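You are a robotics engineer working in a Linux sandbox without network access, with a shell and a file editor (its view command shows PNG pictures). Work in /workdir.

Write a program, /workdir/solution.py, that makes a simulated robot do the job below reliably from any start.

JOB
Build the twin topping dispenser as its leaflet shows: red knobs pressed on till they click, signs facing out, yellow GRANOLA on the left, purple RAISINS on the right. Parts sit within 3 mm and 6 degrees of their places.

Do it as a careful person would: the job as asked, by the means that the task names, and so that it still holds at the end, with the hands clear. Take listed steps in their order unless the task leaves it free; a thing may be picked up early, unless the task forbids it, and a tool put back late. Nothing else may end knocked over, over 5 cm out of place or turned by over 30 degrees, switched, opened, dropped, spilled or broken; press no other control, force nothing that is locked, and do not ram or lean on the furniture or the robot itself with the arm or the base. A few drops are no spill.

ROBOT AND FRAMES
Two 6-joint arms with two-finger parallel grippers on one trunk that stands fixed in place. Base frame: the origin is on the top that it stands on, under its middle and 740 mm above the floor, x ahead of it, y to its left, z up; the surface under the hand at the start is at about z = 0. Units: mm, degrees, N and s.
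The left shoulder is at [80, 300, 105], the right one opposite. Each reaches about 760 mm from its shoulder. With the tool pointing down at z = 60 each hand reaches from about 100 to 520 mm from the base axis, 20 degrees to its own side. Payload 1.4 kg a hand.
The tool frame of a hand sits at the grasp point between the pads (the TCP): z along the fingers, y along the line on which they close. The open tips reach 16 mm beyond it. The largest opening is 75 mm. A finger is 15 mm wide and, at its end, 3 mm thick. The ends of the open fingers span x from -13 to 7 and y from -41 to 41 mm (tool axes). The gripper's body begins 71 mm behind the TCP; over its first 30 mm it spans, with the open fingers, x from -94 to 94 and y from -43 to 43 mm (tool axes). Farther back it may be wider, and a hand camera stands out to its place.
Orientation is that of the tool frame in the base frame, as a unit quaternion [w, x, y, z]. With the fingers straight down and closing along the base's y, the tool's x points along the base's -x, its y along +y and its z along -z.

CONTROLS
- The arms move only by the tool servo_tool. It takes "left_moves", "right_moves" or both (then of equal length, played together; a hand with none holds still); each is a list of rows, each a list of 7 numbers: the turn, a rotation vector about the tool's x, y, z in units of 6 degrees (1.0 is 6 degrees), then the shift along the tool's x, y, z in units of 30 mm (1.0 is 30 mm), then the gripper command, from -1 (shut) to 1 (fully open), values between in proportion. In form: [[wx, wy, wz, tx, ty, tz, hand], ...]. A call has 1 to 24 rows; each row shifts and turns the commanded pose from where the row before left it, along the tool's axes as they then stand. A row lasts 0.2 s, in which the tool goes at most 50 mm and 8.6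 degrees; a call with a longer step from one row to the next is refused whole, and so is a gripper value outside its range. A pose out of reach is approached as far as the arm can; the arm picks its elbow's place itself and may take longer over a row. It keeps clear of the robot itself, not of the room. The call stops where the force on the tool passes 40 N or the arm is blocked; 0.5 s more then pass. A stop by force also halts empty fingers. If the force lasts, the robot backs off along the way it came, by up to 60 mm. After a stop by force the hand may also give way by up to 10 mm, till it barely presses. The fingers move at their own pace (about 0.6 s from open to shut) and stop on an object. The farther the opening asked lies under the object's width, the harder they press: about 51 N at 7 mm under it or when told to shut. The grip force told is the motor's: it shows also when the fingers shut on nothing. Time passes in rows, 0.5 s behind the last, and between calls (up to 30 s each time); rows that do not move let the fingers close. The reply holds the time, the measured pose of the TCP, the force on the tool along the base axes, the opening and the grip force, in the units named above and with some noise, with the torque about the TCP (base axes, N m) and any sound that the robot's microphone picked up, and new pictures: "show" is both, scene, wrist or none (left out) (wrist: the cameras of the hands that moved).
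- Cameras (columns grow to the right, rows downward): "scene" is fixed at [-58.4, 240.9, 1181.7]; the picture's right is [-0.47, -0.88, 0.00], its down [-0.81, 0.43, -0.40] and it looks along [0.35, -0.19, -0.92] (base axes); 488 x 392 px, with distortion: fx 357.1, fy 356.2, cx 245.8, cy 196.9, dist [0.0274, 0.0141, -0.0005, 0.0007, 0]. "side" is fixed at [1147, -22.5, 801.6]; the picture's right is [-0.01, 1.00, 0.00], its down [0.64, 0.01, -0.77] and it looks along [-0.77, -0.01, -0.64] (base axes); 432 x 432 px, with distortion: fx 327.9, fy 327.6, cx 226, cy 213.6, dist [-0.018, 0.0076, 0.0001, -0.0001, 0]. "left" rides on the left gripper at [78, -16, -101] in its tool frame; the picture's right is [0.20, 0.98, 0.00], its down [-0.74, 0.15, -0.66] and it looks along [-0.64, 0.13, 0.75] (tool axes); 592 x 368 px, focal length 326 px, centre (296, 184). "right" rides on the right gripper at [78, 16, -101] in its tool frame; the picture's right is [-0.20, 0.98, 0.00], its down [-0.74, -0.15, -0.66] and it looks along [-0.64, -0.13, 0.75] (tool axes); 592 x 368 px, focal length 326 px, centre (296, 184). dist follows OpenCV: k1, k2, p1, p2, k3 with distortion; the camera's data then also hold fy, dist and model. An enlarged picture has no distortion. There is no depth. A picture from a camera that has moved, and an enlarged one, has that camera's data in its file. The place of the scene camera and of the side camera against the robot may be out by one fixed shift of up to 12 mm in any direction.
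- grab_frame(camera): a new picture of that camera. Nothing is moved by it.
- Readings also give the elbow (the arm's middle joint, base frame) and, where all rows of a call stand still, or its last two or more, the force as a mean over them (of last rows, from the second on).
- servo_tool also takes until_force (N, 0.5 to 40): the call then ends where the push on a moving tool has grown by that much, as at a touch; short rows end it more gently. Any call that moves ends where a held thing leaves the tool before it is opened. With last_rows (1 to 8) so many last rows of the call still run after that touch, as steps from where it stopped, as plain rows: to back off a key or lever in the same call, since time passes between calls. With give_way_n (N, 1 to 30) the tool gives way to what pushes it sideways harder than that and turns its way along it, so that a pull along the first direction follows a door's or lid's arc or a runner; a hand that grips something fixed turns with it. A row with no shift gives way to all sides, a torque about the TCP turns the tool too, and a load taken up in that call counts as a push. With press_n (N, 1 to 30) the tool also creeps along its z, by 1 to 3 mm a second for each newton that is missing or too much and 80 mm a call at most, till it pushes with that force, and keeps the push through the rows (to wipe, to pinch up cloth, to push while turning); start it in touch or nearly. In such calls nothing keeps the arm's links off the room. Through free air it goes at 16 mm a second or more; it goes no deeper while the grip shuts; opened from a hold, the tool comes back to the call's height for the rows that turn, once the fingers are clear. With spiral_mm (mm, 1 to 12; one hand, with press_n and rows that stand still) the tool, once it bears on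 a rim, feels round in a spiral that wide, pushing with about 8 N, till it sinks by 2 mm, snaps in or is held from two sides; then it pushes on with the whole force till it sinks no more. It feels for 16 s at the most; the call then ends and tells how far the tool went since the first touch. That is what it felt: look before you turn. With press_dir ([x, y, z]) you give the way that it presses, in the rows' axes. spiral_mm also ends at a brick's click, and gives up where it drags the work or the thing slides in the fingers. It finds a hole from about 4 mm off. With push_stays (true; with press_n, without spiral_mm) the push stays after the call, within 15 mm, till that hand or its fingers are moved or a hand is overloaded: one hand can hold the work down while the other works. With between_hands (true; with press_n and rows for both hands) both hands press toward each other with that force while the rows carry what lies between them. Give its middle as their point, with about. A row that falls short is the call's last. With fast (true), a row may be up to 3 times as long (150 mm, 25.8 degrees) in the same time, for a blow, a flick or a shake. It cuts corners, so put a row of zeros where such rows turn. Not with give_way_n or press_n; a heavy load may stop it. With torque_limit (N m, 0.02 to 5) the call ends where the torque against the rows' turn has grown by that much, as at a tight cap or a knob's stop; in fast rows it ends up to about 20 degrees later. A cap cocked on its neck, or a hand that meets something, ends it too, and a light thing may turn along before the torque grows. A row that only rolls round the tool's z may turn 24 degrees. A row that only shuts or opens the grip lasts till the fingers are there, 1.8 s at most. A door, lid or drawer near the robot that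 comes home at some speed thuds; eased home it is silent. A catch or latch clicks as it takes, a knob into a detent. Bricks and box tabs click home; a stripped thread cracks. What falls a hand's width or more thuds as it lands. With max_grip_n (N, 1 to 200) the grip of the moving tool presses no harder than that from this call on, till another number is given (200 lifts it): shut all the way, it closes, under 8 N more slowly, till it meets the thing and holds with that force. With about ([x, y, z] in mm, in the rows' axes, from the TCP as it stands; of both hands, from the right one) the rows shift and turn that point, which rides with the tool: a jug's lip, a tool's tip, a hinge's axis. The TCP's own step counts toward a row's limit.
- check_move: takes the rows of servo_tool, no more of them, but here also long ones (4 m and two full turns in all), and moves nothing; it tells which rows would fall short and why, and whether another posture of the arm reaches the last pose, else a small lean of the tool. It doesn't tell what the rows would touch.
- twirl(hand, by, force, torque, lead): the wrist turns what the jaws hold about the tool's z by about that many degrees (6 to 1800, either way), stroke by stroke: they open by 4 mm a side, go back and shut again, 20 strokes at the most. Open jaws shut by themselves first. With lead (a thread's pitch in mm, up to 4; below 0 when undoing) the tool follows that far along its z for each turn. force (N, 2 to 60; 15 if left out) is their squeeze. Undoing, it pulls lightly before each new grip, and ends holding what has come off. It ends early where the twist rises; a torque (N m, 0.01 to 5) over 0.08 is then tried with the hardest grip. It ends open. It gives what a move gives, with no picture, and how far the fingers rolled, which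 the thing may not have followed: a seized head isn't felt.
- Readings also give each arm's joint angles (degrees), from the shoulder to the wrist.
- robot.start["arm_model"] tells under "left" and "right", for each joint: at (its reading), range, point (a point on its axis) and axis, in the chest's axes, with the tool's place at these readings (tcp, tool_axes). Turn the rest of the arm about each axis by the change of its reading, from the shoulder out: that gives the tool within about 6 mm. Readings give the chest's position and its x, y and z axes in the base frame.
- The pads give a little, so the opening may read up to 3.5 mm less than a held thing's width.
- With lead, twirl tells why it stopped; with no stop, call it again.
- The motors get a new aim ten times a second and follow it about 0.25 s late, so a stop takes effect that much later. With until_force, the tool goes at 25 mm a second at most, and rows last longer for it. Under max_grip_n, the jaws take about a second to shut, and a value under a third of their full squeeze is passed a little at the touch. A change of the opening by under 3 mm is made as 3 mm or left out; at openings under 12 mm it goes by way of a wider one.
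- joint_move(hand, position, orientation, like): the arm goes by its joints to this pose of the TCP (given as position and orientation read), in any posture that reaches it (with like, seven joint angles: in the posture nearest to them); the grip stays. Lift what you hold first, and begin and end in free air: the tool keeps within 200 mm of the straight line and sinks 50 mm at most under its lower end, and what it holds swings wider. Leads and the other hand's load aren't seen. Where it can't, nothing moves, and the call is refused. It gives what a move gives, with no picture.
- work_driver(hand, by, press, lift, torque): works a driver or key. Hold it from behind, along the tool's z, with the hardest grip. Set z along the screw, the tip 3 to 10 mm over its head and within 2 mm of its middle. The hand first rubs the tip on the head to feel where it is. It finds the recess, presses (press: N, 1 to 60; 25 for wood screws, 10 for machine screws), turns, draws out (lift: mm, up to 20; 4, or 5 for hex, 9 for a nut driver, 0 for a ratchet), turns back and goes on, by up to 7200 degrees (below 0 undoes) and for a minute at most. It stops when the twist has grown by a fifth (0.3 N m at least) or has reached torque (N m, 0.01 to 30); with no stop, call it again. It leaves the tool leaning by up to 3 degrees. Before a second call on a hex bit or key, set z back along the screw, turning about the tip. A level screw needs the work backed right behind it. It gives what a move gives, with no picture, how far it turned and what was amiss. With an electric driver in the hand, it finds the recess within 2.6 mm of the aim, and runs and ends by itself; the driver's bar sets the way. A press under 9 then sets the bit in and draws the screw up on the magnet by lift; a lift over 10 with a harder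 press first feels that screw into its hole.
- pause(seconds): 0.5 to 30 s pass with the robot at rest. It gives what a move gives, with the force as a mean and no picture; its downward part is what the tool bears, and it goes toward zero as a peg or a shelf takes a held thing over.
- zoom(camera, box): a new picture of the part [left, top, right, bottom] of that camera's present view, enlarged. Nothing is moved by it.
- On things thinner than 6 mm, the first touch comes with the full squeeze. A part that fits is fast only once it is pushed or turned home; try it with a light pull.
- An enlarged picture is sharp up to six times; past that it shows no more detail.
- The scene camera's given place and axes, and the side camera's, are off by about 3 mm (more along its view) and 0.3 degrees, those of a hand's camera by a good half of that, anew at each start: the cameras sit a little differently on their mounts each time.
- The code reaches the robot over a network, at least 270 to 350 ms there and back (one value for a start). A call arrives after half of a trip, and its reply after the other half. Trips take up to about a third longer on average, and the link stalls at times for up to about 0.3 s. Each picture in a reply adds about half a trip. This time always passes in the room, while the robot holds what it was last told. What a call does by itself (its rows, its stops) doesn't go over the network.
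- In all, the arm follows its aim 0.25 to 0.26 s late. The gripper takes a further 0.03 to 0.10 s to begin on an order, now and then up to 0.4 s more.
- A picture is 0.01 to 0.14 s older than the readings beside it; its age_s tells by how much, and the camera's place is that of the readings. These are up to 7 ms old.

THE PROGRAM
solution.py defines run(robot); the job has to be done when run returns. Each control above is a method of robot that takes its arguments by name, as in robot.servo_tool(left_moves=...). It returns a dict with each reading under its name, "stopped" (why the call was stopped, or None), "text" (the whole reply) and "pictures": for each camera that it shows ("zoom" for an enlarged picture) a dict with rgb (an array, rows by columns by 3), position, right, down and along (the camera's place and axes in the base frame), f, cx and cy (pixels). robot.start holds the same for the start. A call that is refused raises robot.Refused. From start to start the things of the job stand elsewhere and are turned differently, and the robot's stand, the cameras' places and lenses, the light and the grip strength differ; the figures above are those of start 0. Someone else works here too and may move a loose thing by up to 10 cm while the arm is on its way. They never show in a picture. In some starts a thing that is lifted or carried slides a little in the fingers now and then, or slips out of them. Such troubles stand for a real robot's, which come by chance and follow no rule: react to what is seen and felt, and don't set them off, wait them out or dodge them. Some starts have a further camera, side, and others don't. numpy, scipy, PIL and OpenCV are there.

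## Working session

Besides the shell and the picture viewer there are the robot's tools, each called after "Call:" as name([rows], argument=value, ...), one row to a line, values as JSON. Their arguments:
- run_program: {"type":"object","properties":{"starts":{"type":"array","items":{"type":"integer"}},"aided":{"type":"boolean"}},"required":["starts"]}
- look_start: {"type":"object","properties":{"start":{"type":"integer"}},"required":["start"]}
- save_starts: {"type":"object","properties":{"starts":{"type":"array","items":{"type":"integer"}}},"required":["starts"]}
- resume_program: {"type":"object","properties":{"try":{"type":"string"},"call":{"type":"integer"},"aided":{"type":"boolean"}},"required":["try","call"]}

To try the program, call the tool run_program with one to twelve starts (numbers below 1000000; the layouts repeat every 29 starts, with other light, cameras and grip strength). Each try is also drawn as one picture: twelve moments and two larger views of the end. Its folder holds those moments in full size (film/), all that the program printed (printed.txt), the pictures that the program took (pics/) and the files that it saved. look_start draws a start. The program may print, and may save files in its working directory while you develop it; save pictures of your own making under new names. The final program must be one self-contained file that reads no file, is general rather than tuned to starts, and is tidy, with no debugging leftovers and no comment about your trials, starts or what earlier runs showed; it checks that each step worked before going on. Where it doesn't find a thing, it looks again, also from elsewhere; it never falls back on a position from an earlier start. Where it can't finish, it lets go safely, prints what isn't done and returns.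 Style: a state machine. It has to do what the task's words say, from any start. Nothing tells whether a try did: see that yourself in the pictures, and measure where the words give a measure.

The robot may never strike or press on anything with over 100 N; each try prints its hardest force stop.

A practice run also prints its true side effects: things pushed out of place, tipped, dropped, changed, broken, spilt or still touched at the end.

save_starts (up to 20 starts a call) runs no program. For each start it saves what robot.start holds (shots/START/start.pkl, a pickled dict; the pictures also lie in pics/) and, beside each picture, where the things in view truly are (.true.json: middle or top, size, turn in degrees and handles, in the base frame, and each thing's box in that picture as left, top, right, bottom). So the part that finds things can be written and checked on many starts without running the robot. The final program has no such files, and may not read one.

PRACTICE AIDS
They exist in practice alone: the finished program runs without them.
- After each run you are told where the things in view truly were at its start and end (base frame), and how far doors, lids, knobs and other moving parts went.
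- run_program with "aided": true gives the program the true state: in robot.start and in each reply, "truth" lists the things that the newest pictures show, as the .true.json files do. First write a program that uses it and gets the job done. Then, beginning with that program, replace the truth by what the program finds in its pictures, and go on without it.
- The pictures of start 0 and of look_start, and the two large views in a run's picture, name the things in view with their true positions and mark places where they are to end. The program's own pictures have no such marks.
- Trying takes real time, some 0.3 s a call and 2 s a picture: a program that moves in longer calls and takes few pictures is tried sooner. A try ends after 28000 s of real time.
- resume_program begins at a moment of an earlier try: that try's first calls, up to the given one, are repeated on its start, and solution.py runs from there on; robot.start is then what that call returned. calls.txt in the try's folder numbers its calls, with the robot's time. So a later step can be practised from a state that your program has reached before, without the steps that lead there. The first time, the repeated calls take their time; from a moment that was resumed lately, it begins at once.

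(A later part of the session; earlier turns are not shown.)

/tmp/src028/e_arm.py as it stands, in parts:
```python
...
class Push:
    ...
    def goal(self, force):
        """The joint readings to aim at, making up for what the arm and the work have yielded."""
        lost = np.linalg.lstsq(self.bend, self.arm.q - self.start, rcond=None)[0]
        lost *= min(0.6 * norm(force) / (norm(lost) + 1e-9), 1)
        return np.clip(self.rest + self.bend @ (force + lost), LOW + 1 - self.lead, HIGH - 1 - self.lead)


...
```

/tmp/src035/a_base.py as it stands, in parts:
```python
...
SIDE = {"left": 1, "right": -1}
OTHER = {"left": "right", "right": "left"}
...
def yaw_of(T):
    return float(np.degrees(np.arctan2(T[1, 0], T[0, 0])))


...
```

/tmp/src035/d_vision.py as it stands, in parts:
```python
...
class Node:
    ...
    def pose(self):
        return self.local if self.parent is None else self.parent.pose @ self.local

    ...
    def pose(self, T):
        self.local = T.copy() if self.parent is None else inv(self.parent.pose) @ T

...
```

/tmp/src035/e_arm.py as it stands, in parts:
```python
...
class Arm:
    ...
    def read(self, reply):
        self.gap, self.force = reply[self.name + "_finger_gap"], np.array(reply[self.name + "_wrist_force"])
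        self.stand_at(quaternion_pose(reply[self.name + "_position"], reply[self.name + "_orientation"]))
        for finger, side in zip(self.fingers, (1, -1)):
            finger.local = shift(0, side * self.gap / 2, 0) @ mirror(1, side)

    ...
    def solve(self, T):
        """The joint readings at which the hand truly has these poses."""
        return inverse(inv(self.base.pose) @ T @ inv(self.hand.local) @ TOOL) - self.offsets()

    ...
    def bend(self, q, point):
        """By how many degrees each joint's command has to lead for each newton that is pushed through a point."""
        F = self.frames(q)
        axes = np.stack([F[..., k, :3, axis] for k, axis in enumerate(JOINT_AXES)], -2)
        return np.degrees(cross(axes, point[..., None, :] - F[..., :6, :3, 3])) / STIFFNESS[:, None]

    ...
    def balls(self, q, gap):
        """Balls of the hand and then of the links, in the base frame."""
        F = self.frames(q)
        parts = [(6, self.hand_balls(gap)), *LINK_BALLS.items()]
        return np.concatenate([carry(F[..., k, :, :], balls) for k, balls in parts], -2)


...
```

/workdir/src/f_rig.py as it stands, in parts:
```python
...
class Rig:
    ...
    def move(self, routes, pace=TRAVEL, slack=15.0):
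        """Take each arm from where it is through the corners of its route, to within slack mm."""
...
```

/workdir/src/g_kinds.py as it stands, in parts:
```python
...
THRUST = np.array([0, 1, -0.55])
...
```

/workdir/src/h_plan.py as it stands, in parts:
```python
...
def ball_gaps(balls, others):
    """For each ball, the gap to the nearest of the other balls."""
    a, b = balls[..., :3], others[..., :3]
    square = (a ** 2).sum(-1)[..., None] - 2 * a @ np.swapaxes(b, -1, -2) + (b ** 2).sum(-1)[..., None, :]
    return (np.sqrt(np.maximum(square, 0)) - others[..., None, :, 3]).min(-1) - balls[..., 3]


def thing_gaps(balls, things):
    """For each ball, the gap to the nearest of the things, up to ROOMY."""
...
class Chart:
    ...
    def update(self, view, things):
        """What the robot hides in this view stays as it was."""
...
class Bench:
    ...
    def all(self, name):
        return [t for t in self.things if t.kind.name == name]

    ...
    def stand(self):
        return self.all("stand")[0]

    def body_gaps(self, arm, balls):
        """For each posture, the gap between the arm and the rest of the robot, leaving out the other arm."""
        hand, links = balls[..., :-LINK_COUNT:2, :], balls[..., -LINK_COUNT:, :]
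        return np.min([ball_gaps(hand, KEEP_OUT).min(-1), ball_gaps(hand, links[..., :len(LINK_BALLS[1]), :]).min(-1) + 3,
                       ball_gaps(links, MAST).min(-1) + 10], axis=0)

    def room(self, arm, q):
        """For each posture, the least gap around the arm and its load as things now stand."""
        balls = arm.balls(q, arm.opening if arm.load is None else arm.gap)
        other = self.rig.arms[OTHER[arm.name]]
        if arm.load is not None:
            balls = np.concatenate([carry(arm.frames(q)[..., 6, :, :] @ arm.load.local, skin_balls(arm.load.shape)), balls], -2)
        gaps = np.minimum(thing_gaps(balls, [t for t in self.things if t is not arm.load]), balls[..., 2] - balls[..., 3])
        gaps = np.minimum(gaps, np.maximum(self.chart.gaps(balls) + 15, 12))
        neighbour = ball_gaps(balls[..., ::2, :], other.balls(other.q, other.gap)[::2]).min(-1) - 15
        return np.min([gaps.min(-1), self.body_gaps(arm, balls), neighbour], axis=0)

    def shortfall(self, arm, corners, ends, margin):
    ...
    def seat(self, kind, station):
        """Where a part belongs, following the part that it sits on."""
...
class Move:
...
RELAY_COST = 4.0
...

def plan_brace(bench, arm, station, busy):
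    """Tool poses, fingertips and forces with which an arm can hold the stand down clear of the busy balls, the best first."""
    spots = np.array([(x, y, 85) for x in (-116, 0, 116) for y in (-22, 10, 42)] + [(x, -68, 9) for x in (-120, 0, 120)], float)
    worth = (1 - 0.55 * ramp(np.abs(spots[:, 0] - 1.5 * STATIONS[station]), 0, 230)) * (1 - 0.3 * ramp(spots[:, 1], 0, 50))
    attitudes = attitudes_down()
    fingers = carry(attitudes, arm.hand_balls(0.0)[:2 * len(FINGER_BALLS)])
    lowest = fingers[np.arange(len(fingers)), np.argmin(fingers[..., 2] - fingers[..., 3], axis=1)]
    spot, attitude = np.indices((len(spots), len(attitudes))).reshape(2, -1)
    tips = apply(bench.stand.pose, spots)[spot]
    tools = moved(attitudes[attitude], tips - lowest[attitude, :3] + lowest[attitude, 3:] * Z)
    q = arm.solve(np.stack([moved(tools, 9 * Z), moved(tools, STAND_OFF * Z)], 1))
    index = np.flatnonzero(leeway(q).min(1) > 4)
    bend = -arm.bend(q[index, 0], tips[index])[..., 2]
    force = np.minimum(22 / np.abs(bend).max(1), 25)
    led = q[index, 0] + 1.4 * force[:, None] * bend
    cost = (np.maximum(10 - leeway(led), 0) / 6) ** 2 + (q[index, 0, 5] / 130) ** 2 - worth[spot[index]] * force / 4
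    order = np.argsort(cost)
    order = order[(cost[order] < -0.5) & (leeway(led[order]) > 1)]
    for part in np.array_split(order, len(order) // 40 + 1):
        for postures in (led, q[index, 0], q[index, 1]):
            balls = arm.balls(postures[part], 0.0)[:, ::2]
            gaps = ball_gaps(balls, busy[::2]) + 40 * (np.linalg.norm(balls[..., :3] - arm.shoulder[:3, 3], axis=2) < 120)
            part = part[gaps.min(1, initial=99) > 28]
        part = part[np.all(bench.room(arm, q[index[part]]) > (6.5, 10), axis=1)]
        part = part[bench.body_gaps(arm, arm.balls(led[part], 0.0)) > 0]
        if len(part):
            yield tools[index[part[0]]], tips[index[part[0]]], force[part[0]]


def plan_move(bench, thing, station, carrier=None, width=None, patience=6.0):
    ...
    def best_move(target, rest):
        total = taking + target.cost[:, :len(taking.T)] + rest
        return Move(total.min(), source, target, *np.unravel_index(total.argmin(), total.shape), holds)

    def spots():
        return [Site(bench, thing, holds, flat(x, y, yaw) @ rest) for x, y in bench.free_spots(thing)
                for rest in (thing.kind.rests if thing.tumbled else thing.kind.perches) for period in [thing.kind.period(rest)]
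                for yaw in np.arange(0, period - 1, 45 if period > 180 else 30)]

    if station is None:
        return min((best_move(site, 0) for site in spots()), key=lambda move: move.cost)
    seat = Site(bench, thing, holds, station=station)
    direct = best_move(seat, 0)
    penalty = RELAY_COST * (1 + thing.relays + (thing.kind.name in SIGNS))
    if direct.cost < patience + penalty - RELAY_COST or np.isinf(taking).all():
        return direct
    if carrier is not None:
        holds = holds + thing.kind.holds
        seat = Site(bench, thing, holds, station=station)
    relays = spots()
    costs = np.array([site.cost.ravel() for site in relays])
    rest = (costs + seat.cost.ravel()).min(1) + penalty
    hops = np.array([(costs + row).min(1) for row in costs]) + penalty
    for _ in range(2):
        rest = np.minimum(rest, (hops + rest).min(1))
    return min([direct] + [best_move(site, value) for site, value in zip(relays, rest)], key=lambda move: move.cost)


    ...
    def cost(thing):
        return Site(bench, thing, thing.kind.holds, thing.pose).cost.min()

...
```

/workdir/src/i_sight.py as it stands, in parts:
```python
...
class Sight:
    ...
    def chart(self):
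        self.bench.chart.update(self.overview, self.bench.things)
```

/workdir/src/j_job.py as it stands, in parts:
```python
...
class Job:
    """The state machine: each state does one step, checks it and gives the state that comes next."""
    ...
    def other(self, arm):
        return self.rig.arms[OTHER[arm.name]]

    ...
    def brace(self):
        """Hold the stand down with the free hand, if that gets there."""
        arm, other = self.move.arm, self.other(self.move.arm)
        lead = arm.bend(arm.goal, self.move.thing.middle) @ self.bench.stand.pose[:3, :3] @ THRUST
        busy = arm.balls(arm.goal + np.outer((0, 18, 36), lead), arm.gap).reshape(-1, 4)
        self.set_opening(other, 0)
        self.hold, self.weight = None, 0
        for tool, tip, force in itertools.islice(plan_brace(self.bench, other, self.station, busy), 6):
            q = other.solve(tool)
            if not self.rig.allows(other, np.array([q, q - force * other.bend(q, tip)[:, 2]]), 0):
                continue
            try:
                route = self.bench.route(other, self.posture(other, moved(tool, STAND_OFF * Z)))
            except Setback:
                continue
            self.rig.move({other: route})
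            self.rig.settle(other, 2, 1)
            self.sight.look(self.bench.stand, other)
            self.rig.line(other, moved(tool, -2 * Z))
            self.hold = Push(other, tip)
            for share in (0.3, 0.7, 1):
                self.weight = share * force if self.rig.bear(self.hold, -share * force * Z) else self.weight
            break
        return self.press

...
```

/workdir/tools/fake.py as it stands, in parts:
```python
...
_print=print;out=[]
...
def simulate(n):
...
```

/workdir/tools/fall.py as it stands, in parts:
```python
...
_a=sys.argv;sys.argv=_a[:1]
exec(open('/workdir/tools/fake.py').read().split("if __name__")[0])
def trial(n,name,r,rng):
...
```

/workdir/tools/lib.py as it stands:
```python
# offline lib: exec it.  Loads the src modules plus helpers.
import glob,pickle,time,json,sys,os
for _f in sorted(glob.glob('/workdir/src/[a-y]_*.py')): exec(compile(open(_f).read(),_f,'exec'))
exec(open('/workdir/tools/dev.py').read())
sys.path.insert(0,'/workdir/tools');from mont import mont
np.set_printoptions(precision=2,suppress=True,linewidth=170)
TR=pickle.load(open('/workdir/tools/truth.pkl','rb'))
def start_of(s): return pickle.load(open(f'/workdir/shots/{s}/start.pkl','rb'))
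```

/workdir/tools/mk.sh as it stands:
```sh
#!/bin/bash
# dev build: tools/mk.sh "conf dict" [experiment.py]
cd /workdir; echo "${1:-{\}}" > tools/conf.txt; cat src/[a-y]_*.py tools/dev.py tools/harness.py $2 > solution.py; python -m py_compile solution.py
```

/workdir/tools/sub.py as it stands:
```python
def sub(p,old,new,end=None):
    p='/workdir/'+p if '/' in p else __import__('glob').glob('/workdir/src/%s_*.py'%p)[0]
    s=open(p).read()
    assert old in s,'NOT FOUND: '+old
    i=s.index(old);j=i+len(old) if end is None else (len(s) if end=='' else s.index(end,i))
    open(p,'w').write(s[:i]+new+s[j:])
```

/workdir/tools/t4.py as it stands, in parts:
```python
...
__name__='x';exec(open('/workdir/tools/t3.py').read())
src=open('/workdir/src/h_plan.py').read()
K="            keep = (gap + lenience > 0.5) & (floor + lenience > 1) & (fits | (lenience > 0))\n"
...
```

```bash
cd /workdir && cat tools/harness.py; cat tools/fake.py; cat tools/fn.sh
```

```text
# ---- development harness: logging, overlays, state pickles, resume
import io,os,sys,traceback
_LOG=open('log.txt','w',buffering=1);_T=[0.,0]
def log(*a): _LOG.write('%6.1f c%d '%tuple(_T)+' '.join(x if isinstance(x,str) else np.array2string(np.asarray(x,float),precision=1,suppress_small=True,floatmode='fixed') for x in a)+'\n')
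_print=print
def print(*a): log('PRINT',' '.join(map(str,a)))
_call=Rig.call
class TimeUp(BaseException): pass
_reply=[None];_truth=[]
_lim=[1800.,time.time(),None]
def _call2(s,control,**k):
    if _lim[2] is None: _lim[2]=_T[0] if _T[0] else s.robot.start['t']
    if _T[0]-_lim[2]>_lim[0] or time.time()-_lim[1]>1.6*_lim[0]+200: raise TimeUp()
    r=_call(s,control,**k);_T[0]=r.get('t',_T[0]);_T[1]+=1;_reply[0]=r
    if r.get('truth'): _truth.append(r['truth']);del _truth[:-60]
    if r.get('stopped'): log('STOP',r['stopped'])
    if control=='servo_tool' and 'out of reach' in r['text'] or control=='check_move' and 'fall short: row' in r['text']: log('TEXT',' | '.join(l for l in r['text'].split('\n') if 'reach' in l or 'short' in l)[:400])
    for w in('heard','slid','slip'):
        for l in r['text'].split('\n'):
            if w in l and not l.startswith('stopped'): log('HEARD',l[:200]);break
    if control=='servo_tool':
        for h,a in s.arms.items():
            if h+'_moves' in k: _last[h]=len(k[h+'_moves'])
    return r
_last={};Rig.call=_call2
def _lag(a):
    g=a.reading_at(a.goal);return np.r_[rotvec(g@inv(a.reading)),g[:3,3]-a.reading[:3,3]]
_moves=[];_play=Rig.play
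def _play2(s,paths,**k):
    q0={a:a.q for a in paths};r=_play(s,paths,**k)
    for a,p in paths.items(): _moves.append((a.name,len(p),q0[a],a.goal,a.q,inverse(inv(a.shoulder)@a.aim),a.heading,a.trim,_lag(a),a.stray(),a.load is not None,_job[0].state.__name__ if _job[0] else ''))
    for a,p in paths.items(): log('   mv',a.name[0],'n%d'%len(p),'lag',_lag(a),'F',a.force,'gap %.1f'%a.gap)
    return r
Rig.play=_play2
_study=Sight.study;_n=[0];_job=[None]
def _study2(s,views,suspect=None):
    _n[0]+=1;names={id(c):n for n,c in s.rig.cameras.items()}
    data=[(names[id(v.camera)],cv2.imencode('.jpg',v.rgb,[1,97,cv2.IMWRITE_JPEG_SAMPLING_FACTOR,cv2.IMWRITE_JPEG_SAMPLING_FACTOR_444])[1],v.f,v.centre+.5) for v in views]
    _job[0].looked=(data,suspect);save_job(_job[0],'look%03d.pkl'%_n[0]);_job[0].looked=None
    t0=time.process_time();L=suspect.local if suspect else None
    fit,ch=_study(s,views,suspect)
    if ch is not None: log("  CHANGE",twist(ch))
    log('  look%d'%_n[0],'+'.join(names[id(v.camera)][:2] for v in views),'%.1fs'%(time.process_time()-t0),*(['d',twist(inv(L)@suspect.local),'*%d/%.2f'%(fit.seen[suspect],fit.support[suspect])] if suspect else []),' '.join('%s %d/%.2f'%(t.kind.name[:3],fit.seen[t],fit.support[t]) for t in fit.things if fit.seen[t]>25 and t is not suspect and (fit.support[t]<.36 or t.kind.name=='stand')))
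    return fit,ch
Sight.study=_study2
_pan=Rig.panorama
def _pan2(s,*a):
    v=_pan(s,*a)
    if not os.path.exists('pano.pkl') and _T[1]<30: pickle.dump(dict(pic=png(dict(rgb=v.rgb,f=v.f,cx=v.centre[0]+.5,cy=v.centre[1]+.5)),start=dict(s.robot.start),q={h:a.q for h,a in s.arms.items()}),open('pano.pkl','wb'))
    return v
Rig.panorama=_pan2
_note=Job.note
def _note2(s,e):
    if not isinstance(e,Setback): log('CRASH',traceback.format_exc()[-900:]);_conf['crashes']=_conf.get('crashes',0)+1
    if _conf.get('crashes',0)>2: raise TimeUp()
    _note(s,e)
Job.note=_note2
_miss=Job.miss
def _miss2(s,o):
    m=_miss(s,o);t=s.move.thing;P=t.kind.twin(s.place(o),t.pose);R=s.bench.stand.pose[:3,:3]
    log('  miss',o,'%.2f'%m,np.r_[rotvec(t.pose@inv(P))@R,(t.pose-P)[:3,3]@R],true_rel(s,t) if _truth else '');return m
Job.miss=_miss2
def true_of(thing,back=4,within=40):
    for ts in _truth[::-1][:back]:
        c=[t for t in ts if TRUE_KIND.get(t['name'])==thing.kind.name and norm(t['centre']-thing.middle)<within]
        if c: return min(c,key=lambda t:norm(t['centre']-thing.middle))
def true_rel(job,thing):
    b=job.bench.base_of(thing.kind,job.station) or job.bench.stand;t,B=true_of(thing),true_of(b,20)
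    if not t or not B: return 'T?'
    R=job.bench.stand.pose[:3,:3];d=((t['centre']-np.array(B['centre']))-(thing.middle-b.middle))@R
    return 'Terr %s tilt %s/%s yaw %.0f/%.0f'%(d.round(1),t['tilt'],B['tilt'],wrap(t['yaw']-yaw_of(thing.pose),90),wrap(B['yaw']-yaw_of(b.pose),90))
def true_seat(job,thing):
    t,S=true_of(thing),true_of(job.bench.stand,20)
    if not t or not S: return 'TRUE ?'
    T=flat(*S['centre'][:2],S['yaw']);N=T@shift(STATIONS[job.station if thing.station is None else thing.station],0,0)@thing.kind.seat
    return 'TRUE %s yaw %.0f tilt %.0f'%(((t['centre']-apply(N,thing.shape.middle))@T[:3,:3]).round(1),wrap(t['yaw']-S['yaw'],90),t['tilt'])
_judge=Job.judge
def _judge2(s,thing):
    S=s.bench.seat(thing.kind,thing.station);log('PRINT',thing.kind.name,'%d:'%thing.station,twist(inv(S)@thing.kind.twin(thing.pose,S)),true_seat(s,thing) if _truth else '')
    return _judge(s,thing)
Job.judge=_judge2
_accept=Sight.accept
def _accept2(s,fit):
    new=[t for t in fit.things if not t.proven and fit.seen[t]>10]
    if new: log('  proof',' '.join('%s%s %d/%.2f'%(t.kind.name[:3],'' if not _truth or t.kind.name in('rack','leaflet') or true_of(t,60,15) else '?',fit.seen[t],fit.support[t]) for t in new))
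    return _accept(s,fit)
Sight.accept=_accept2
_add=Sight.add
def _add2(s,kind,pose):
    _add(s,kind,pose);t=s.bench.things[-1];log('  ADD',kind.name,t.middle,'%.2f'%_worth.get(pose.tobytes(),0),'' if not _truth or kind.name in('rack','leaflet','knob') or true_of(t,60,25) else 'PHANTOM?')
Sight.add=_add2
_au=Sight.audit
def _au2(s,v,t):
    p=t.pose;_au(s,v,t)
    if apart(p,t.pose)[1]>45 or apart(p,t.pose)[0]>45: log('PRINT TURNED',t.kind.name,t.middle,t.votes-t.votes[0])
Sight.audit=_au2
_fs=Sight.follow_stand
def _fs2(s,fit):
    p=[t.pose for t in s.bench.all('stand')];r=_fs(s,fit)
    if r is not fit: log('  FOLLOW','%.2f>%.2f'%(fit.support[s.bench.stand],r.support[s.bench.stand]),apart(p[0],s.bench.stand.pose))
    return r
Sight.follow_stand=_fs2
_cc=Sight.cross_check
def _cc2(s,v,t):
    p=t.middle;r=_cc(s,v,t)
    if r: log('  CROSS',t.kind.name,t.middle-p)
    return r
Sight.cross_check=_cc2
_rate=Sight.rate;_worth={}
def _rate2(s,*a):
    w,p=_rate(s,*a);_worth[p.tobytes()]=w
    if len(a)>4: log('  RATE',a[1].name,'%.2f'%w)
    return w,p
Sight.rate=_rate2
_forget=Sight.forget
def _forget2(s,t): log('  FORGET',t.kind.name,t.middle);_forget(s,t)
Sight.forget=_forget2
_letter=Sight.lettering
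def _letter2(s,view,sign):
    r=_letter(s,view,sign);t=true_of(sign)
    log('  LETTER',str(r),'yaw %.0f true %s'%(yaw_of(sign.pose),t and t['yaw']));return r
Sight.lettering=_letter2
def save_job(job,path):
    class P(pickle.Pickler):
        def persistent_id(s,o):
            if o is job.rig.robot: return 'robot'
            if isinstance(o,Site): return 'N' if path.startswith('look') else None
            if isinstance(o,Kind): return 'K'+o.name
            if isinstance(o,Shape): return 'S'+next((n for n,k in job.bench.kinds.items() if k.shape is o),'')
            if isinstance(o,type) and o.__name__ in globals() and globals()[o.__name__] is o: return 'C'+o.__name__
            if o is job.bench.chart.distances: return 'N'
            if o is job.bench.chart.cells:
                if _chart[0] is not o: _chart[:]=o,os.path.abspath('chart%d.npz'%_T[1]);np.savez_compressed(_chart[1],cells=o)
                return 'H'+_chart[1]
    job.sight.views,vs=[],job.sight.views;job.sight.overview,ov=None,job.sight.overview
    old=job.state;job.state=old.__name__ if old else None;tr=job.__dict__.pop('trouble',None)
    with open(path,'wb') as f: P(f).dump(job.__dict__ and (job,_T[1]))
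    job.state=old;job.trouble=tr;job.sight.views=vs;job.sight.overview=ov
_chart=[None,None];_KF=[]
def load_job(robot,path):
    if not _KF: _KF.extend((make_kinds(),finger_shape()))
    K,F=_KF;ch=[]
    class U(pickle.Unpickler):
        def persistent_load(s,i):
            if i=='robot': return robot
            if i=='N': return None
            if i[0]=='H': ch.append(i[1:]);return None
            return K[i[1:]] if i[0]=='K' else globals()[i[1:]] if i[0]=='C' else K[i[1:]].shape if i[1:] else F
    job,n=U(open(path,'rb')).load();job.state=getattr(job,job.state) if job.state else None;_T[1]=n
    for k,v in dict(weight=0,presses=0,misreads=0,hold=None,mishaps=0,fumbles=0,blind_spots=[],reviews=0,snaps=np.inf).items(): job.__dict__.setdefault(k,v)
    job.rig.__dict__.setdefault('snaps',0);job.sight.views=[];job.sight.overview=None;job.sight.__dict__.setdefault('phantoms',[])
    for t in job.bench.things+job.bench.lost: t.__dict__.setdefault('proven',True);t.__dict__.setdefault('votes',0);t.__dict__.setdefault('fell',False);t.__dict__.setdefault('tumbled',False);t.__dict__.setdefault('stuck',False);t.__dict__.setdefault('unread',t.kind.name in SIGNS)
    for a in job.rig.arms.values(): a.__dict__.setdefault('adrift',False)
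    if not isinstance(job.bench.chart,Chart): job.bench.chart=Chart(job.rig.cameras['scene'])
    if ch:
        z=np.load(ch[0]);c=job.bench.chart
        if 'cells' in z: c.cells=z['cells'];_chart[:]=c.cells,ch[0]
        else:
            v=View(dict(rgb=np.zeros((8,8,3),np.uint8),f=float(z['f']),cx=z['c'][0]+.5,cy=z['c'][1]+.5),job.rig.cameras['scene'])
            grid=np.dstack([np.moveaxis(np.indices(c.SIZE),0,-1)*c.CELL+c.LOW,np.zeros(c.SIZE)]);c.cells=cv2.remap(np.uint8(np.where(z['d']>0,1,2)),np.float32(v.project(grid)[0]),None,cv2.INTER_NEAREST,borderValue=2)
            for a in job.rig.arms.values(): a.trim=np.zeros(6)
        c.measure()
    return job
def _reduce(self,protocol): return _new,(type(self),),self.__dict__
def _new(c): return c.__new__(c)
def report(job):
    b=job.bench
    if not b.all('stand'): return
    for t in b.things:
        if t.station is not None:
            N=b.stand.pose@shift(STATIONS[t.station],0,0)@t.kind.seat;P=t.kind.twin(t.pose,N)
            log('END',t.kind.name,str(t.station),(P[:3,3]-N[:3,3])@b.stand.pose[:3,:3],'%.1f'%apart(P,N)[1])
def drive(job,until=lambda:False):
    while job.state and not until():
        m=job.move;name=job.state.__name__
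        log('==',name,*([m.thing.kind.name,m.arm.name,'st %s'%job.station,'relay' if m.target.station is None else '','cost %.1f w %.0f'%(m.cost,m.width),m.way[0],m.way[-1]] if m and name not in('choose','survey','finish','search','read_signs','review','confirm') else []),'cpu %.0f'%time.process_time())
        if name in('choose','line_up','carry','release','brace','press','insert'): save_job(job,'job%d.pkl'%_T[1])
        if name=='choose' and job.open_seats() and job.open_seats()[0][0]==_conf.get('stop'): break
        job.step()
        if time.time()-_lim[1]>1.6*_lim[0]+200: raise TimeUp()
def truth(*names):
    for t in _reply[0].get('truth') or []:
        if any(n in t['name'] for n in names): log('TRUTH',t['name'],t['centre'],'yaw %s tilt %s'%(t['yaw'],t['tilt']),*[k+str(v) for k,v in t.items() if k not in('name','centre','yaw','tilt','size','box','foot_top_z')])
def snap(job,name,cam,points=None):
    cv2.imwrite(name+'.png',job.rig.view(cam,points).rgb[...,::-1])
_conf={}
def run(robot):
    _conf.update(eval(open('/workdir/tools/conf.txt').read()));conf=_conf
    resume=conf.get('resume') if robot.start['t']>0 else None
    if isinstance(resume,list): resume=min(resume,key=lambda p:abs(p[0]-robot.start['t']))[1]
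    globals()['STEPS']=tuple(s for s in STEPS if s[0] not in conf.get('skip',()))
    if robot.start.get('truth'): _truth.append(robot.start['truth'])
    job=load_job(robot,resume) if resume else Job(robot)
    _job[0]=job;_lim[:]=conf.get('tmax',1800),time.time(),robot.start['t'];_T[0]=robot.start['t'];_reply[0]=robot.start
    try:
        if 'experiment' in globals(): experiment(job)
        else: drive(job)
    except TimeUp:
        log('TIMEUP');_print('TIMEUP')
    except Exception:
        log('CRASH',traceback.format_exc());_print(traceback.format_exc()[-600:])
    pickle.dump(_moves,open('moves.pkl','wb'));save_job(job,'job_end.pkl');report(job)
    log('RSS %d MB'%(__import__('resource').getrusage(0).ru_maxrss/1024))
    _print('placed',sum(t.station is not None for t in job.bench.things),'cpu %.0f'%time.process_time(),'calls',_T[1])
# fake.py "layouts" [skip kinds...] : run the state machine on an ideal robot with perfect sight
exec(open('/workdir/tools/lib.py').read())
import traceback
from scipy.spatial.transform import Rotation as Rot
_K=make_kinds();make_kinds=lambda:_K
FRICTION=FRICTION*.01
for _k in _K.values(): _k.weight=0
VERB=os.environ.get('V')
class Fake:
    class Refused(Exception): pass
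    def __init__(s,n):
        s.start=start_of(n);s.t=0;s.T={h:quaternion_pose(s.start[h+'_position'],s.start[h+'_orientation']) for h in SIDE};s.gap={h:75. for h in SIDE}
    def reply(s,text=''):
        r=dict(text=text,stopped=None)
        for h in SIDE:
            x,y,z,w=Rot.from_matrix(s.T[h][:3,:3]).as_quat();r.update({h+'_position':s.T[h][:3,3].copy(),h+'_orientation':[w,x,y,z],h+'_finger_gap':s.gap[h],h+'_wrist_force':[0,0,0]})
        return r
    def check_move(s,**k):
        for rows in k.values(): assert len(rows)<=24 and np.isfinite(rows).all()
        return s.reply()
    def servo_tool(s,**k):
        for h in SIDE:
            rows=k.get(h+'_moves')
            if rows:
                assert len(rows)<=24 and np.isfinite(rows).all()
                for r in rows:
                    assert norm(r[:3])*6<=8.6 and norm(r[3:6])*30<=50 and abs(r[6])<=1
                    s.T[h]=s.T[h]@untwist(np.r_[np.multiply(r[:3],6),np.multiply(r[3:6],30)])
                a=s.job.rig.arms[h];s.gap[h]=(rows[-1][6]+1)*37.5
                if s.gap[h]==0 and (a.load or s.job.state.__name__=='grasp'): s.gap[h]=max(s.job.move.width-1,2.)
                n=len(rows)
        s.t+=n*.2+.9
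        return s.reply('heard: snap' if s.job.state.__name__=='press' else '')
class F:
    def evidence(s,t): return 99
Sight.look=lambda s,*a,**k:F()
Sight.lettering=lambda s,v,t:(-1,20)
Sight.reconsider=lambda s,v,t:setattr(t,'fell',False);Sight.convinces=lambda s,t:True;Rig.view=lambda *a:None
def survey(job):
    b=job.bench
    for arm in job.arms:
        goal=outward(arm,ASIDE if arm.load is None else HOME)
        if norm(arm.goal-goal)>1: job.travel(arm,goal)
    if not b.things:
        for k,T in truth_poses(TR[job.n]): job.sight.add(b.kinds[k],T)
        y=(b.all('cover')[0].pose[1,3]+b.all('cover')[1].pose[1,3])/2;job.sight.add(b.kinds['leaflet'],flat(558,y,-90))
        ys=[t.middle[1] for t in b.things];c=b.chart;g=np.moveaxis(np.indices(c.SIZE),0,-1)*c.CELL+c.LOW
        c.cells=np.uint8(np.where((g[...,0]<760)&(g[...,0]>-60)&(g[...,1]>min(ys)-110)&(g[...,1]<max(ys)+110),1,2));c.measure()
        while 'knob' in job.sight.missing():
            t=Thing(b.kinds['knob'],np.eye(4));sp=min(b.free_spots(t),key=lambda p:norm(p-(200,min(ys)+150)));job.sight.add(t.kind,flat(*sp,0))
        for t in b.things: t.proven=True
        for arm in job.arms: job.travel(arm,outward(arm,HOME))
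    for t in b.lost[:]: job.sight.add(t.kind,flat(*t.pose[:2,3],yaw_of(t.pose))@t.kind.rests[0]);t.proven=True
    if job.carrier: return job.carry if job.fumbles<3 else job.lay_aside
    return job.choose
Job.survey=survey
_print=print;out=[]
def print(*a):
    t=' '.join(map(str,a))
    if not re.match(r'\w+ \d: \[|lettering',t): out.append('<'+t+'>')
_note=Job.note
def note(s,e):
    if not isinstance(e,Setback): _print(traceback.format_exc()[-700:]);raise SystemExit
    _note(s,e)
Job.note=note
def simulate(n):
    r=Fake(n);job=r.job=Job(r);job.n=n;job.sight.views=[None];t0=time.process_time();out.clear()
    while job.state:
        name=job.state.__name__;m=job.move
        if VERB: _print(name,m and (m.thing.kind.name,m.arm.name,job.station,round(m.cost,1)))
        if name in('release','leave_knob','set_down','shove'): out.append(dict(release='',leave_knob='' if job.hold else 'U',set_down='R',shove='P')[name]+m.thing.kind.name[:3]+m.arm.name[0].upper()+'%.0f'%m.cost)
        if name=='recover': pickle.dump(([(t.kind.name,t.pose,t.station) for t in job.bench.things]),open('/tmp/fake%d.pkl'%n,'wb'))
        job.step()
    _print(n,'t%d cpu%d'%(r.t,time.process_time()-t0),' '.join(k for k,_ in itertools.groupby(out))[:900],flush=True)
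if __name__=='__main__':
    STEPS=tuple(s for s in STEPS if s[0] not in sys.argv[2:])
    for n in eval(sys.argv[1]): simulate(n)
L () 
{ 
    grep -v "END" runs/$1/log.txt | awk -v a=$2 -v b=$3 '$1>=a && $1<=b' | grep -v "${4:-  mv }" | cut -c1-${5:-150} | sed 's/  */ /g'
}
```

```bash
cd /workdir && (timeout 560 python tools/fake.py "[1,3,5,6]" > /tmp/f1.txt 2>&1 & timeout 560 python tools/fake.py "[8,14,15,22]" > /tmp/f2.txt 2>&1; wait); cat /tmp/f1.txt /tmp/f2.txt
```

```text
1 t761 cpu82 RpanR7 panR1 panL9 chuR2 houR0 wheR2 UknoR0 knoL0 RgraR0 RraiR0 hopR1 RhopR8 hopR2 raiR4 RgraR15 graR2 covR0 covR2
3 t875 cpu96 panL1 RpanL13 panR7 chuR2 houL0 wheL1 knoL0 RknoR4 knoR0 hopL2 RhopR5 hopL0 RraiL11 raiL3 RgraR12 graR3 covL0 covR0
5 t777 cpu58 RpanL5 panR0 panR9 PpanR0 chuR2 houR0 houL0 wheL1 wheR1 knoR1 hopL1 RhopR5 hopR1 graL2 raiL2 covL0 covR0
6 t827 cpu63 RpanL5 panL1 panR7 PpanL2 chuL2 chuR2 houR0 houR2 wheR2 wheL3 knoR0 UknoL1 hopR0 RhopL5 hopR1 graL2 RraiR10 raiR2 covR0
8 t768 cpu61 panL0 panL1 chuR2 houR0 wheR1 wheL2 knoR0 knoL0 RhopR6 hopR1 RhopL8 hopR1 raiL2 graL4 covL0
14 t890 cpu149 RpanR6 panL1 RpanL6 panL1 chuL2 houL0 wheL3 RwheL6 wheL1 RknoR4 knoL0 RknoL4 knoR0 hopL0 hopR2 RgraL11 graL3 RraiL11 raiL3 covL0
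15 t787 cpu31 RpanR5 panL1 panL6 PpanR0 chuL2 houL0 wheL1 knoL0 knoL2 hopR1 hopL2 raiR2 RgraR10 graL2 covL0 covR0
22 t1053 cpu169 RpanR9 panR2 RcovL0 RhouL0 RpanL7 panL1 chuL2 houL0 houR0 RwheR5 wheL1 RwheL5 wheR1 RknoR4 knoL0 RknoR4 knoR0 hopL0 RhopR7 hopR1 RraiL12 raiL3 RgraL12 graL3 covL0 covR0
```

```bash
cd /workdir && cat > /tmp/d5.py <<'EOF'
import sys
sys.argv=['x'];__name__='x'
exec(open('/workdir/tools/fake.py').read())
import textwrap
STEPS=tuple(s for s in STEPS if s[0] in('housing','wheel','knob'))
_b=Job.brace
def brace(job):
    r=_b(job)
    if job.hold is None:
        bench=b=job.bench
        A, arm = job.move.arm, job.other(job.move.arm);station=job.station
        lead = A.bend(A.goal, job.move.thing.middle) @ b.stand.pose[:3, :3] @ THRUST
        busy = A.balls(A.goal + np.outer((0, 18, 36), lead), A.gap).reshape(-1, 4)
        src=open('/workdir/src/h_plan.py').read();src=src[src.index('    spots = np.array([(x, y, 85)'):src.index('    for part in np.array_split')]
        G=dict(globals());G.update(locals());exec(textwrap.dedent(src),G);index,order,led,q,spots,spot=[G[k] for k in 'index order led q spots spot'.split()]
        _print('stand',b.stand.pose[:2,3].round(),round(yaw_of(b.stand.pose)),A.name,station,A.goal.round(),len(index),len(order),len(list(plan_brace(b,arm,station,busy))))
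        if len(order):
            g=np.min([ball_gaps(arm.balls(p[order],0.)[:,::2],busy[::2]).min(1) for p in (led,q[index,0],q[index,1])],0)
            ro=b.room(arm,q[index[order]]);bg=b.body_gaps(arm,arm.balls(led[order],0.))
            _print((g>28).sum(),np.sort(g)[-5:].round(),(ro>(6.5,10)).all(1).sum(),(bg>0).sum())
            k=np.argsort(-np.minimum(g-28,ro[:,0]-6.5))[:5];_print(g[k].round(),ro[k].round(),bg[k].round(),spots[spot[index[order[k]]]],q[index[order[k]],0].round())
    return r
Job.brace=brace
for n in (1,6): simulate(n)
EOF
python /tmp/d5.py
```

```text
stand [ 290. -342.] 178 right 0 [ 36.  11. 116.  59. -60. -29.] 978 973 0
4 [28. 31. 33. 35. 41.] 0 731
[19. 25. 12. 27. 11.] [[ -3.  16.]
 [ -6.   7.]
 [  7.   5.]
 [-10. -14.]
 [  0.  -4.]] [25. 38.  3. 44. 17.] [[120. -68.   9.]
 [120. -68.   9.]
 [120. -68.   9.]
 [120. -68.   9.]
 [120. -68.   9.]] [[-75.  35. 107. -27.  -4. -28.]
 [-80.  35. 111. -29.  18. -69.]
 [-76.  37.  93.  -2.  -3. -27.]
 [-73.  41. 117. -54.  -7. -58.]
 [-79.  35.  99.  -5.  15. -72.]]
ceback (most recent call last):
  File "/workdir/src/j_job.py", line 40, in step
    self.state = self.state()
                 ~~~~~~~~~~^^
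  File "/workdir/src/j_job.py", line 695, in review
    arm = self.face(np.vstack([apply(t.pose, t.shape.skin[:12]) for t in parts]), 330, 650,
                    ~~~~~~~~~^^^^^^^^^^^^^^^^^^^^^^^^^^^^^^^^^^^^^^^^^^^^^^^^^^^
    return _nx.concatenate(arrs, 0, dtype=dtype, casting=casting)
           ~~~~~~~~~~~~~~~^^^^^^^^^^^^^^^^^^^^^^^^^^^^^^^^^^^^^^^
ValueError: need at least one array to concatenate
```

```bash
cd /workdir && sed -i "s/^Job.brace=brace/Job.brace=brace;Job.review=lambda j:None/; s/for n in (1,6): simulate(n)/for n in eval(os.environ['LL']): simulate(n)/" /tmp/d5.py && (LL="[6]+list(range(0,29,2))" timeout 560 python /tmp/d5.py > /tmp/f1.txt 2>&1 & LL="list(range(3,29,2))" timeout 560 python /tmp/d5.py > /tmp/f2.txt 2>&1; wait); cat /tmp/f1.txt /tmp/f2.txt
```

```text
stand [ 327. -163.] -80 left 1 [-84.  45.  69.  24.  48.  86.] 6870 6693 0
0 [11. 12. 13. 16. 18.] 0 6177
[16. 18. 12. 11.  9.] [[ 3.  1.]
 [-8.  3.]
 [ 2.  4.]
 [-2. -4.]
 [-3. -6.]] [ 81.  62. -36. 125.  15.] [[120. -68.   9.]
 [120. -68.   9.]
 [116. -22.  85.]
 [120. -68.   9.]
 [120. -68.   9.]] [[-35.  30. 119.  73.  55. -48.]
 [-43.  26. 131.  67.  72. -76.]
 [-28. -26. 146.  21.  57. -17.]
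 [-33.  26. 119.  75.  57. -75.]
 [-42.  17. 137.  50.  63. -26.]]
6 t278 cpu17 houR0 houR2 wheR2 wheR3 knoR0 UknoL1
0 t273 cpu6 houL0 houR0 wheR2 wheL3 knoL0 knoR0
2 t297 cpu25 houR0 wheR2 wheR3 knoR1 RknoR4 knoR0
4 t299 cpu28 houR0 houR2 wheR1 wheR2 knoL1 RknoR4 knoR0
stand [ 327. -163.] -80 left 1 [-84.  45.  69.  24.  48.  86.] 6870 6693 0
0 [11. 12. 13. 16. 18.] 0 6177
[16. 18. 12. 11.  9.] [[ 3.  1.]
 [-8.  3.]
 [ 2.  4.]
 [-2. -4.]
 [-3. -6.]] [ 81.  62. -36. 125.  15.] [[120. -68.   9.]
 [120. -68.   9.]
 [116. -22.  85.]
 [120. -68.   9.]
 [120. -68.   9.]] [[-35.  30. 119.  73.  55. -48.]
 [-43.  26. 131.  67.  72. -76.]
 [-28. -26. 146.  21.  57. -17.]
 [-33.  26. 119.  75.  57. -75.]
 [-42.  17. 137.  50.  63. -26.]]
6 t278 cpu17 houR0 houR2 wheR2 wheR3 knoR0 UknoL1
8 t290 cpu5 houR0 wheR1 wheL2 knoR0 knoL1
stand [ 226. -101.] -104 left 1 [-93.  30.  73.  63.  53. -72.] 6474 6317 0
9 [33. 37. 37. 38. 47.] 242 5070
[28. 25. 25. 25. 25.] [[ 8. 17.]
 [ 8. 11.]
 [ 8. 18.]
 [ 8. 10.]
 [ 8. 16.]] [-15.  18. -20.  60.  33.] [[116.  42.  85.]
 [116.  42.  85.]
 [116.  42.  85.]
 [116.  10.  85.]
 [116.  42.  85.]] [[  7. -27. 130.  59.  23. -19.]
 [  2. -16. 124.  66.  28. -17.]
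 [-11. -42. 143.  55.  49. -60.]
 [-12.   1. 125.  80.  48. -34.]
 [  7. -20. 125.  66.  28. -41.]]
10 t322 cpu30 houR0 houL0 wheL3 wheR3 UknoL1 RknoR4 knoL0
12 t307 cpu26 houR0 houL1 wheR1 knoR0 RknoL4 knoR0
14 t394 cpu72 houL0 wheL3 RwheL6 wheL1 RknoL4 knoR0 RknoR5 knoL0
16 t289 cpu4 houL0 houR0 wheR1 knoR0 knoR1
18 t289 cpu11 houR0 houL1 wheR1 wheL2 knoR1
20 t281 cpu6 houL0 wheL2 knoL0 knoR0
22 t424 cpu71 houR0 houL0 RwheR5 wheL1 RwheL5 wheR1 RknoR4 knoL0 RknoR4 knoL0
24 t297 cpu7 houR0 houL0 wheL1 wheL3 knoL1
26 t275 cpu6 houR0 houL0 wheR3 wheL2 knoR0 knoL1
28 t296 cpu7 houL0 houR0 wheL1 wheR3 knoL1 knoR0
3 t323 cpu24 houL0 wheL1 knoL0 RknoL4 knoL0
5 t291 cpu6 houR0 houL0 wheL1 wheR1 knoR1
7 t294 cpu6 houR0 houL0 wheR1 knoR1
9 t400 cpu60 houR0 houR1 RwheR6 wheR1 wheR4 RknoR4 knoR0 RknoR4 knoR0
11 t301 cpu8 houR0 houL0 wheL1 wheR1 knoR1 knoL1
13 t279 cpu6 houL0 wheL1 wheR3 knoR0 knoL1
15 t272 cpu4 houL0 wheL1 knoL0 knoL2
17 t334 cpu48 houR0 houL0 wheL3 wheR3 RknoR4 knoR0 RknoL4 knoL0
19 t309 cpu35 houR1 wheR1 knoL3 RknoR4 knoR0
21 t268 cpu5 houL0 houR0 wheR3 wheL3 knoL0 knoR1
23 t269 cpu5 houR0 houL0 wheR1 wheL2 knoR0 knoL1
25 t278 cpu6 houL0 wheL1 wheL2 knoL0 knoR0
27 t280 cpu6 houR0 wheR1 wheR2 knoR1 knoR0
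```

```bash
cd /workdir && cat > /tmp/e.py <<'EOF'
exec(open('/workdir/tools/sub.py').read())
sub('h','''        gaps = np.minimum(thing_gaps(balls, [t for t in self.things if t is not arm.load]), balls[..., 2] - balls[..., 3])
        gaps = np.minimum(gaps, np.maximum(self.chart.gaps(balls) + 15, 12))
        neighbour = ball_gaps(balls[..., ::2, :], other.balls(other.q, other.gap)[::2]).min(-1) - 15
        return np.min([gaps.min(-1), self.body_gaps(arm, balls), neighbour], axis=0)
''','''        return np.minimum(self.own_room(arm, balls), ball_gaps(balls[..., ::2, :], other.balls(other.q, other.gap)[::2]).min(-1) - 15)

    def own_room(self, arm, balls):
        """For each posture, the least gap around an arm's balls if the other arm is left out."""
        gaps = np.minimum(thing_gaps(balls, [t for t in self.things if t is not arm.load]), balls[..., 2] - balls[..., 3])
        return np.minimum(np.minimum(gaps, np.maximum(self.chart.gaps(balls) + 15, 12)).min(-1), self.body_gaps(arm, balls))
''')
sub('h','''def plan_brace(bench, arm, station, busy):
    """Tool poses, fingertips and forces with which an arm can hold the stand down clear of the busy balls, the best first."""
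''','''def plan_brace(bench, pusher, posture, station):
    """Tool poses, fingertips and forces with which one arm can hold the stand down while the other presses a knob,
    the best first."""
    arm, knob = bench.rig.arms[OTHER[pusher.name]], bench.seat(bench.kinds["knob"], station)[:3, 3]
    lead = pusher.bend(posture, knob) @ bench.stand.pose[:3, :3] @ THRUST
    busy = pusher.balls(posture + np.outer((0, 18, 36), lead), 40.0).reshape(-1, 4)
''')
sub('h','''        part = part[np.all(bench.room(arm, q[index[part]]) > (6.5, 10), axis=1)]
''','''        part = part[np.all(bench.own_room(arm, arm.balls(q[index[part]], 0.0)) > (6.5, 10), axis=1)]
''')
sub('h','''    direct = best_move(seat, 0)
''','''    direct = best_move(seat, 0)
    if thing.kind.name == "knob" and np.isfinite(direct.cost):
        posture = direct.arm.solve(seat.pose @ direct.twin @ direct.hold)
        if not next(plan_brace(bench, direct.arm, posture, station), None):
            seat.cost[list(SIDE).index(direct.arm.name)] += 2 * RELAY_COST
            direct = best_move(seat, 0)
''')
sub('j','''        lead = arm.bend(arm.goal, self.move.thing.middle) @ self.bench.stand.pose[:3, :3] @ THRUST
        busy = arm.balls(arm.goal + np.outer((0, 18, 36), lead), arm.gap).reshape(-1, 4)
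''','')
sub('j','plan_brace(self.bench, other, self.station, busy)','plan_brace(self.bench, arm, arm.goal, self.station)')
EOF
python /tmp/e.py; grep -n "^SIDE\|^OTHER" src/*.py; grep -n "if carrier is not None:" -A3 src/h_plan.py
```

```text
src/a_base.py:16:SIDE = {"left": 1, "right": -1}
src/a_base.py:17:OTHER = {"left": "right", "right": "left"}
474:    if carrier is not None:
475-        holds = holds + thing.kind.holds
476-        seat = Site(bench, thing, holds, station=station)
477-    relays = spots()
```

```bash
cd /workdir && cat > /tmp/e.py <<'EOF'
exec(open('/workdir/tools/sub.py').read())
sub('h','''    direct = best_move(seat, 0)
    if thing.kind.name == "knob" and np.isfinite(direct.cost):
        posture = direct.arm.solve(seat.pose @ direct.twin @ direct.hold)
        if not next(plan_brace(bench, direct.arm, posture, station), None):
            seat.cost[list(SIDE).index(direct.arm.name)] += 2 * RELAY_COST
            direct = best_move(seat, 0)
''','''    direct, unbraced = best_move(seat, 0), np.zeros((2, 1))
    if thing.kind.name == "knob" and np.isfinite(direct.cost):
        if not next(plan_brace(bench, direct.arm, direct.arm.solve(seat.pose @ direct.twin @ direct.hold), station), None):
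            unbraced[list(SIDE).index(direct.arm.name)] = 2 * RELAY_COST
            direct = best_move(seat, unbraced)
''')
sub('h','''    rest = (costs + seat.cost.ravel()).min(1) + penalty
''','''    rest = (costs + (seat.cost + unbraced).ravel()).min(1) + penalty
''')
EOF
python /tmp/e.py; cat > /tmp/d5.py <<'EOF'
import sys
sys.argv=['x'];__name__='x'
exec(open('/workdir/tools/fake.py').read())
STEPS=tuple(s for s in STEPS if s[0] in('housing','wheel','knob'))
Job.review=lambda j:None
for n in eval(os.environ['LL']): simulate(n)
EOF
(LL="[1,6,2,4,9]" timeout 560 python /tmp/d5.py > /tmp/f1.txt 2>&1 & LL="[10,19,12,17,0]" timeout 560 python /tmp/d5.py > /tmp/f2.txt 2>&1; wait); cat /tmp/f1.txt /tmp/f2.txt
```

```text
1 t299 cpu34 houR0 wheR2 knoL2 RknoR4 knoL0
6 t352 cpu36 houR0 houR2 wheR2 wheR3 knoR0 RknoL4 knoR0
2 t297 cpu24 houR0 wheR2 wheR3 knoR1 RknoR4 knoR0
4 t299 cpu27 houR0 houR2 wheR1 wheR2 knoL1 RknoR4 knoR0
9 t400 cpu61 houR0 houR1 RwheR6 wheR1 wheR4 RknoR4 knoR0 RknoR4 knoR0
10 t358 cpu49 houR0 houL0 wheL3 wheR3 RknoL4 knoL0 RknoR4 knoL0
19 t309 cpu37 houR1 wheR1 knoL3 RknoR4 knoR0
12 t305 cpu26 houR0 houL1 wheR1 knoR0 RknoL4 knoR0
17 t334 cpu51 houR0 houL0 wheL3 wheR3 RknoR4 knoR0 RknoL4 knoL0
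0 t273 cpu7 houL0 houR0 wheR2 wheL3 knoL0 knoR0
```

```bash
cd /workdir && tools/mk.sh "dict(tmax=2500)" && rm -rf /tmp/src036 && cp -r src /tmp/src036 && df -h /workdir | tail -1 && du -sh runs
```

```text
/dev/vda        252G   13G   69G  16% /
11G	runs
```

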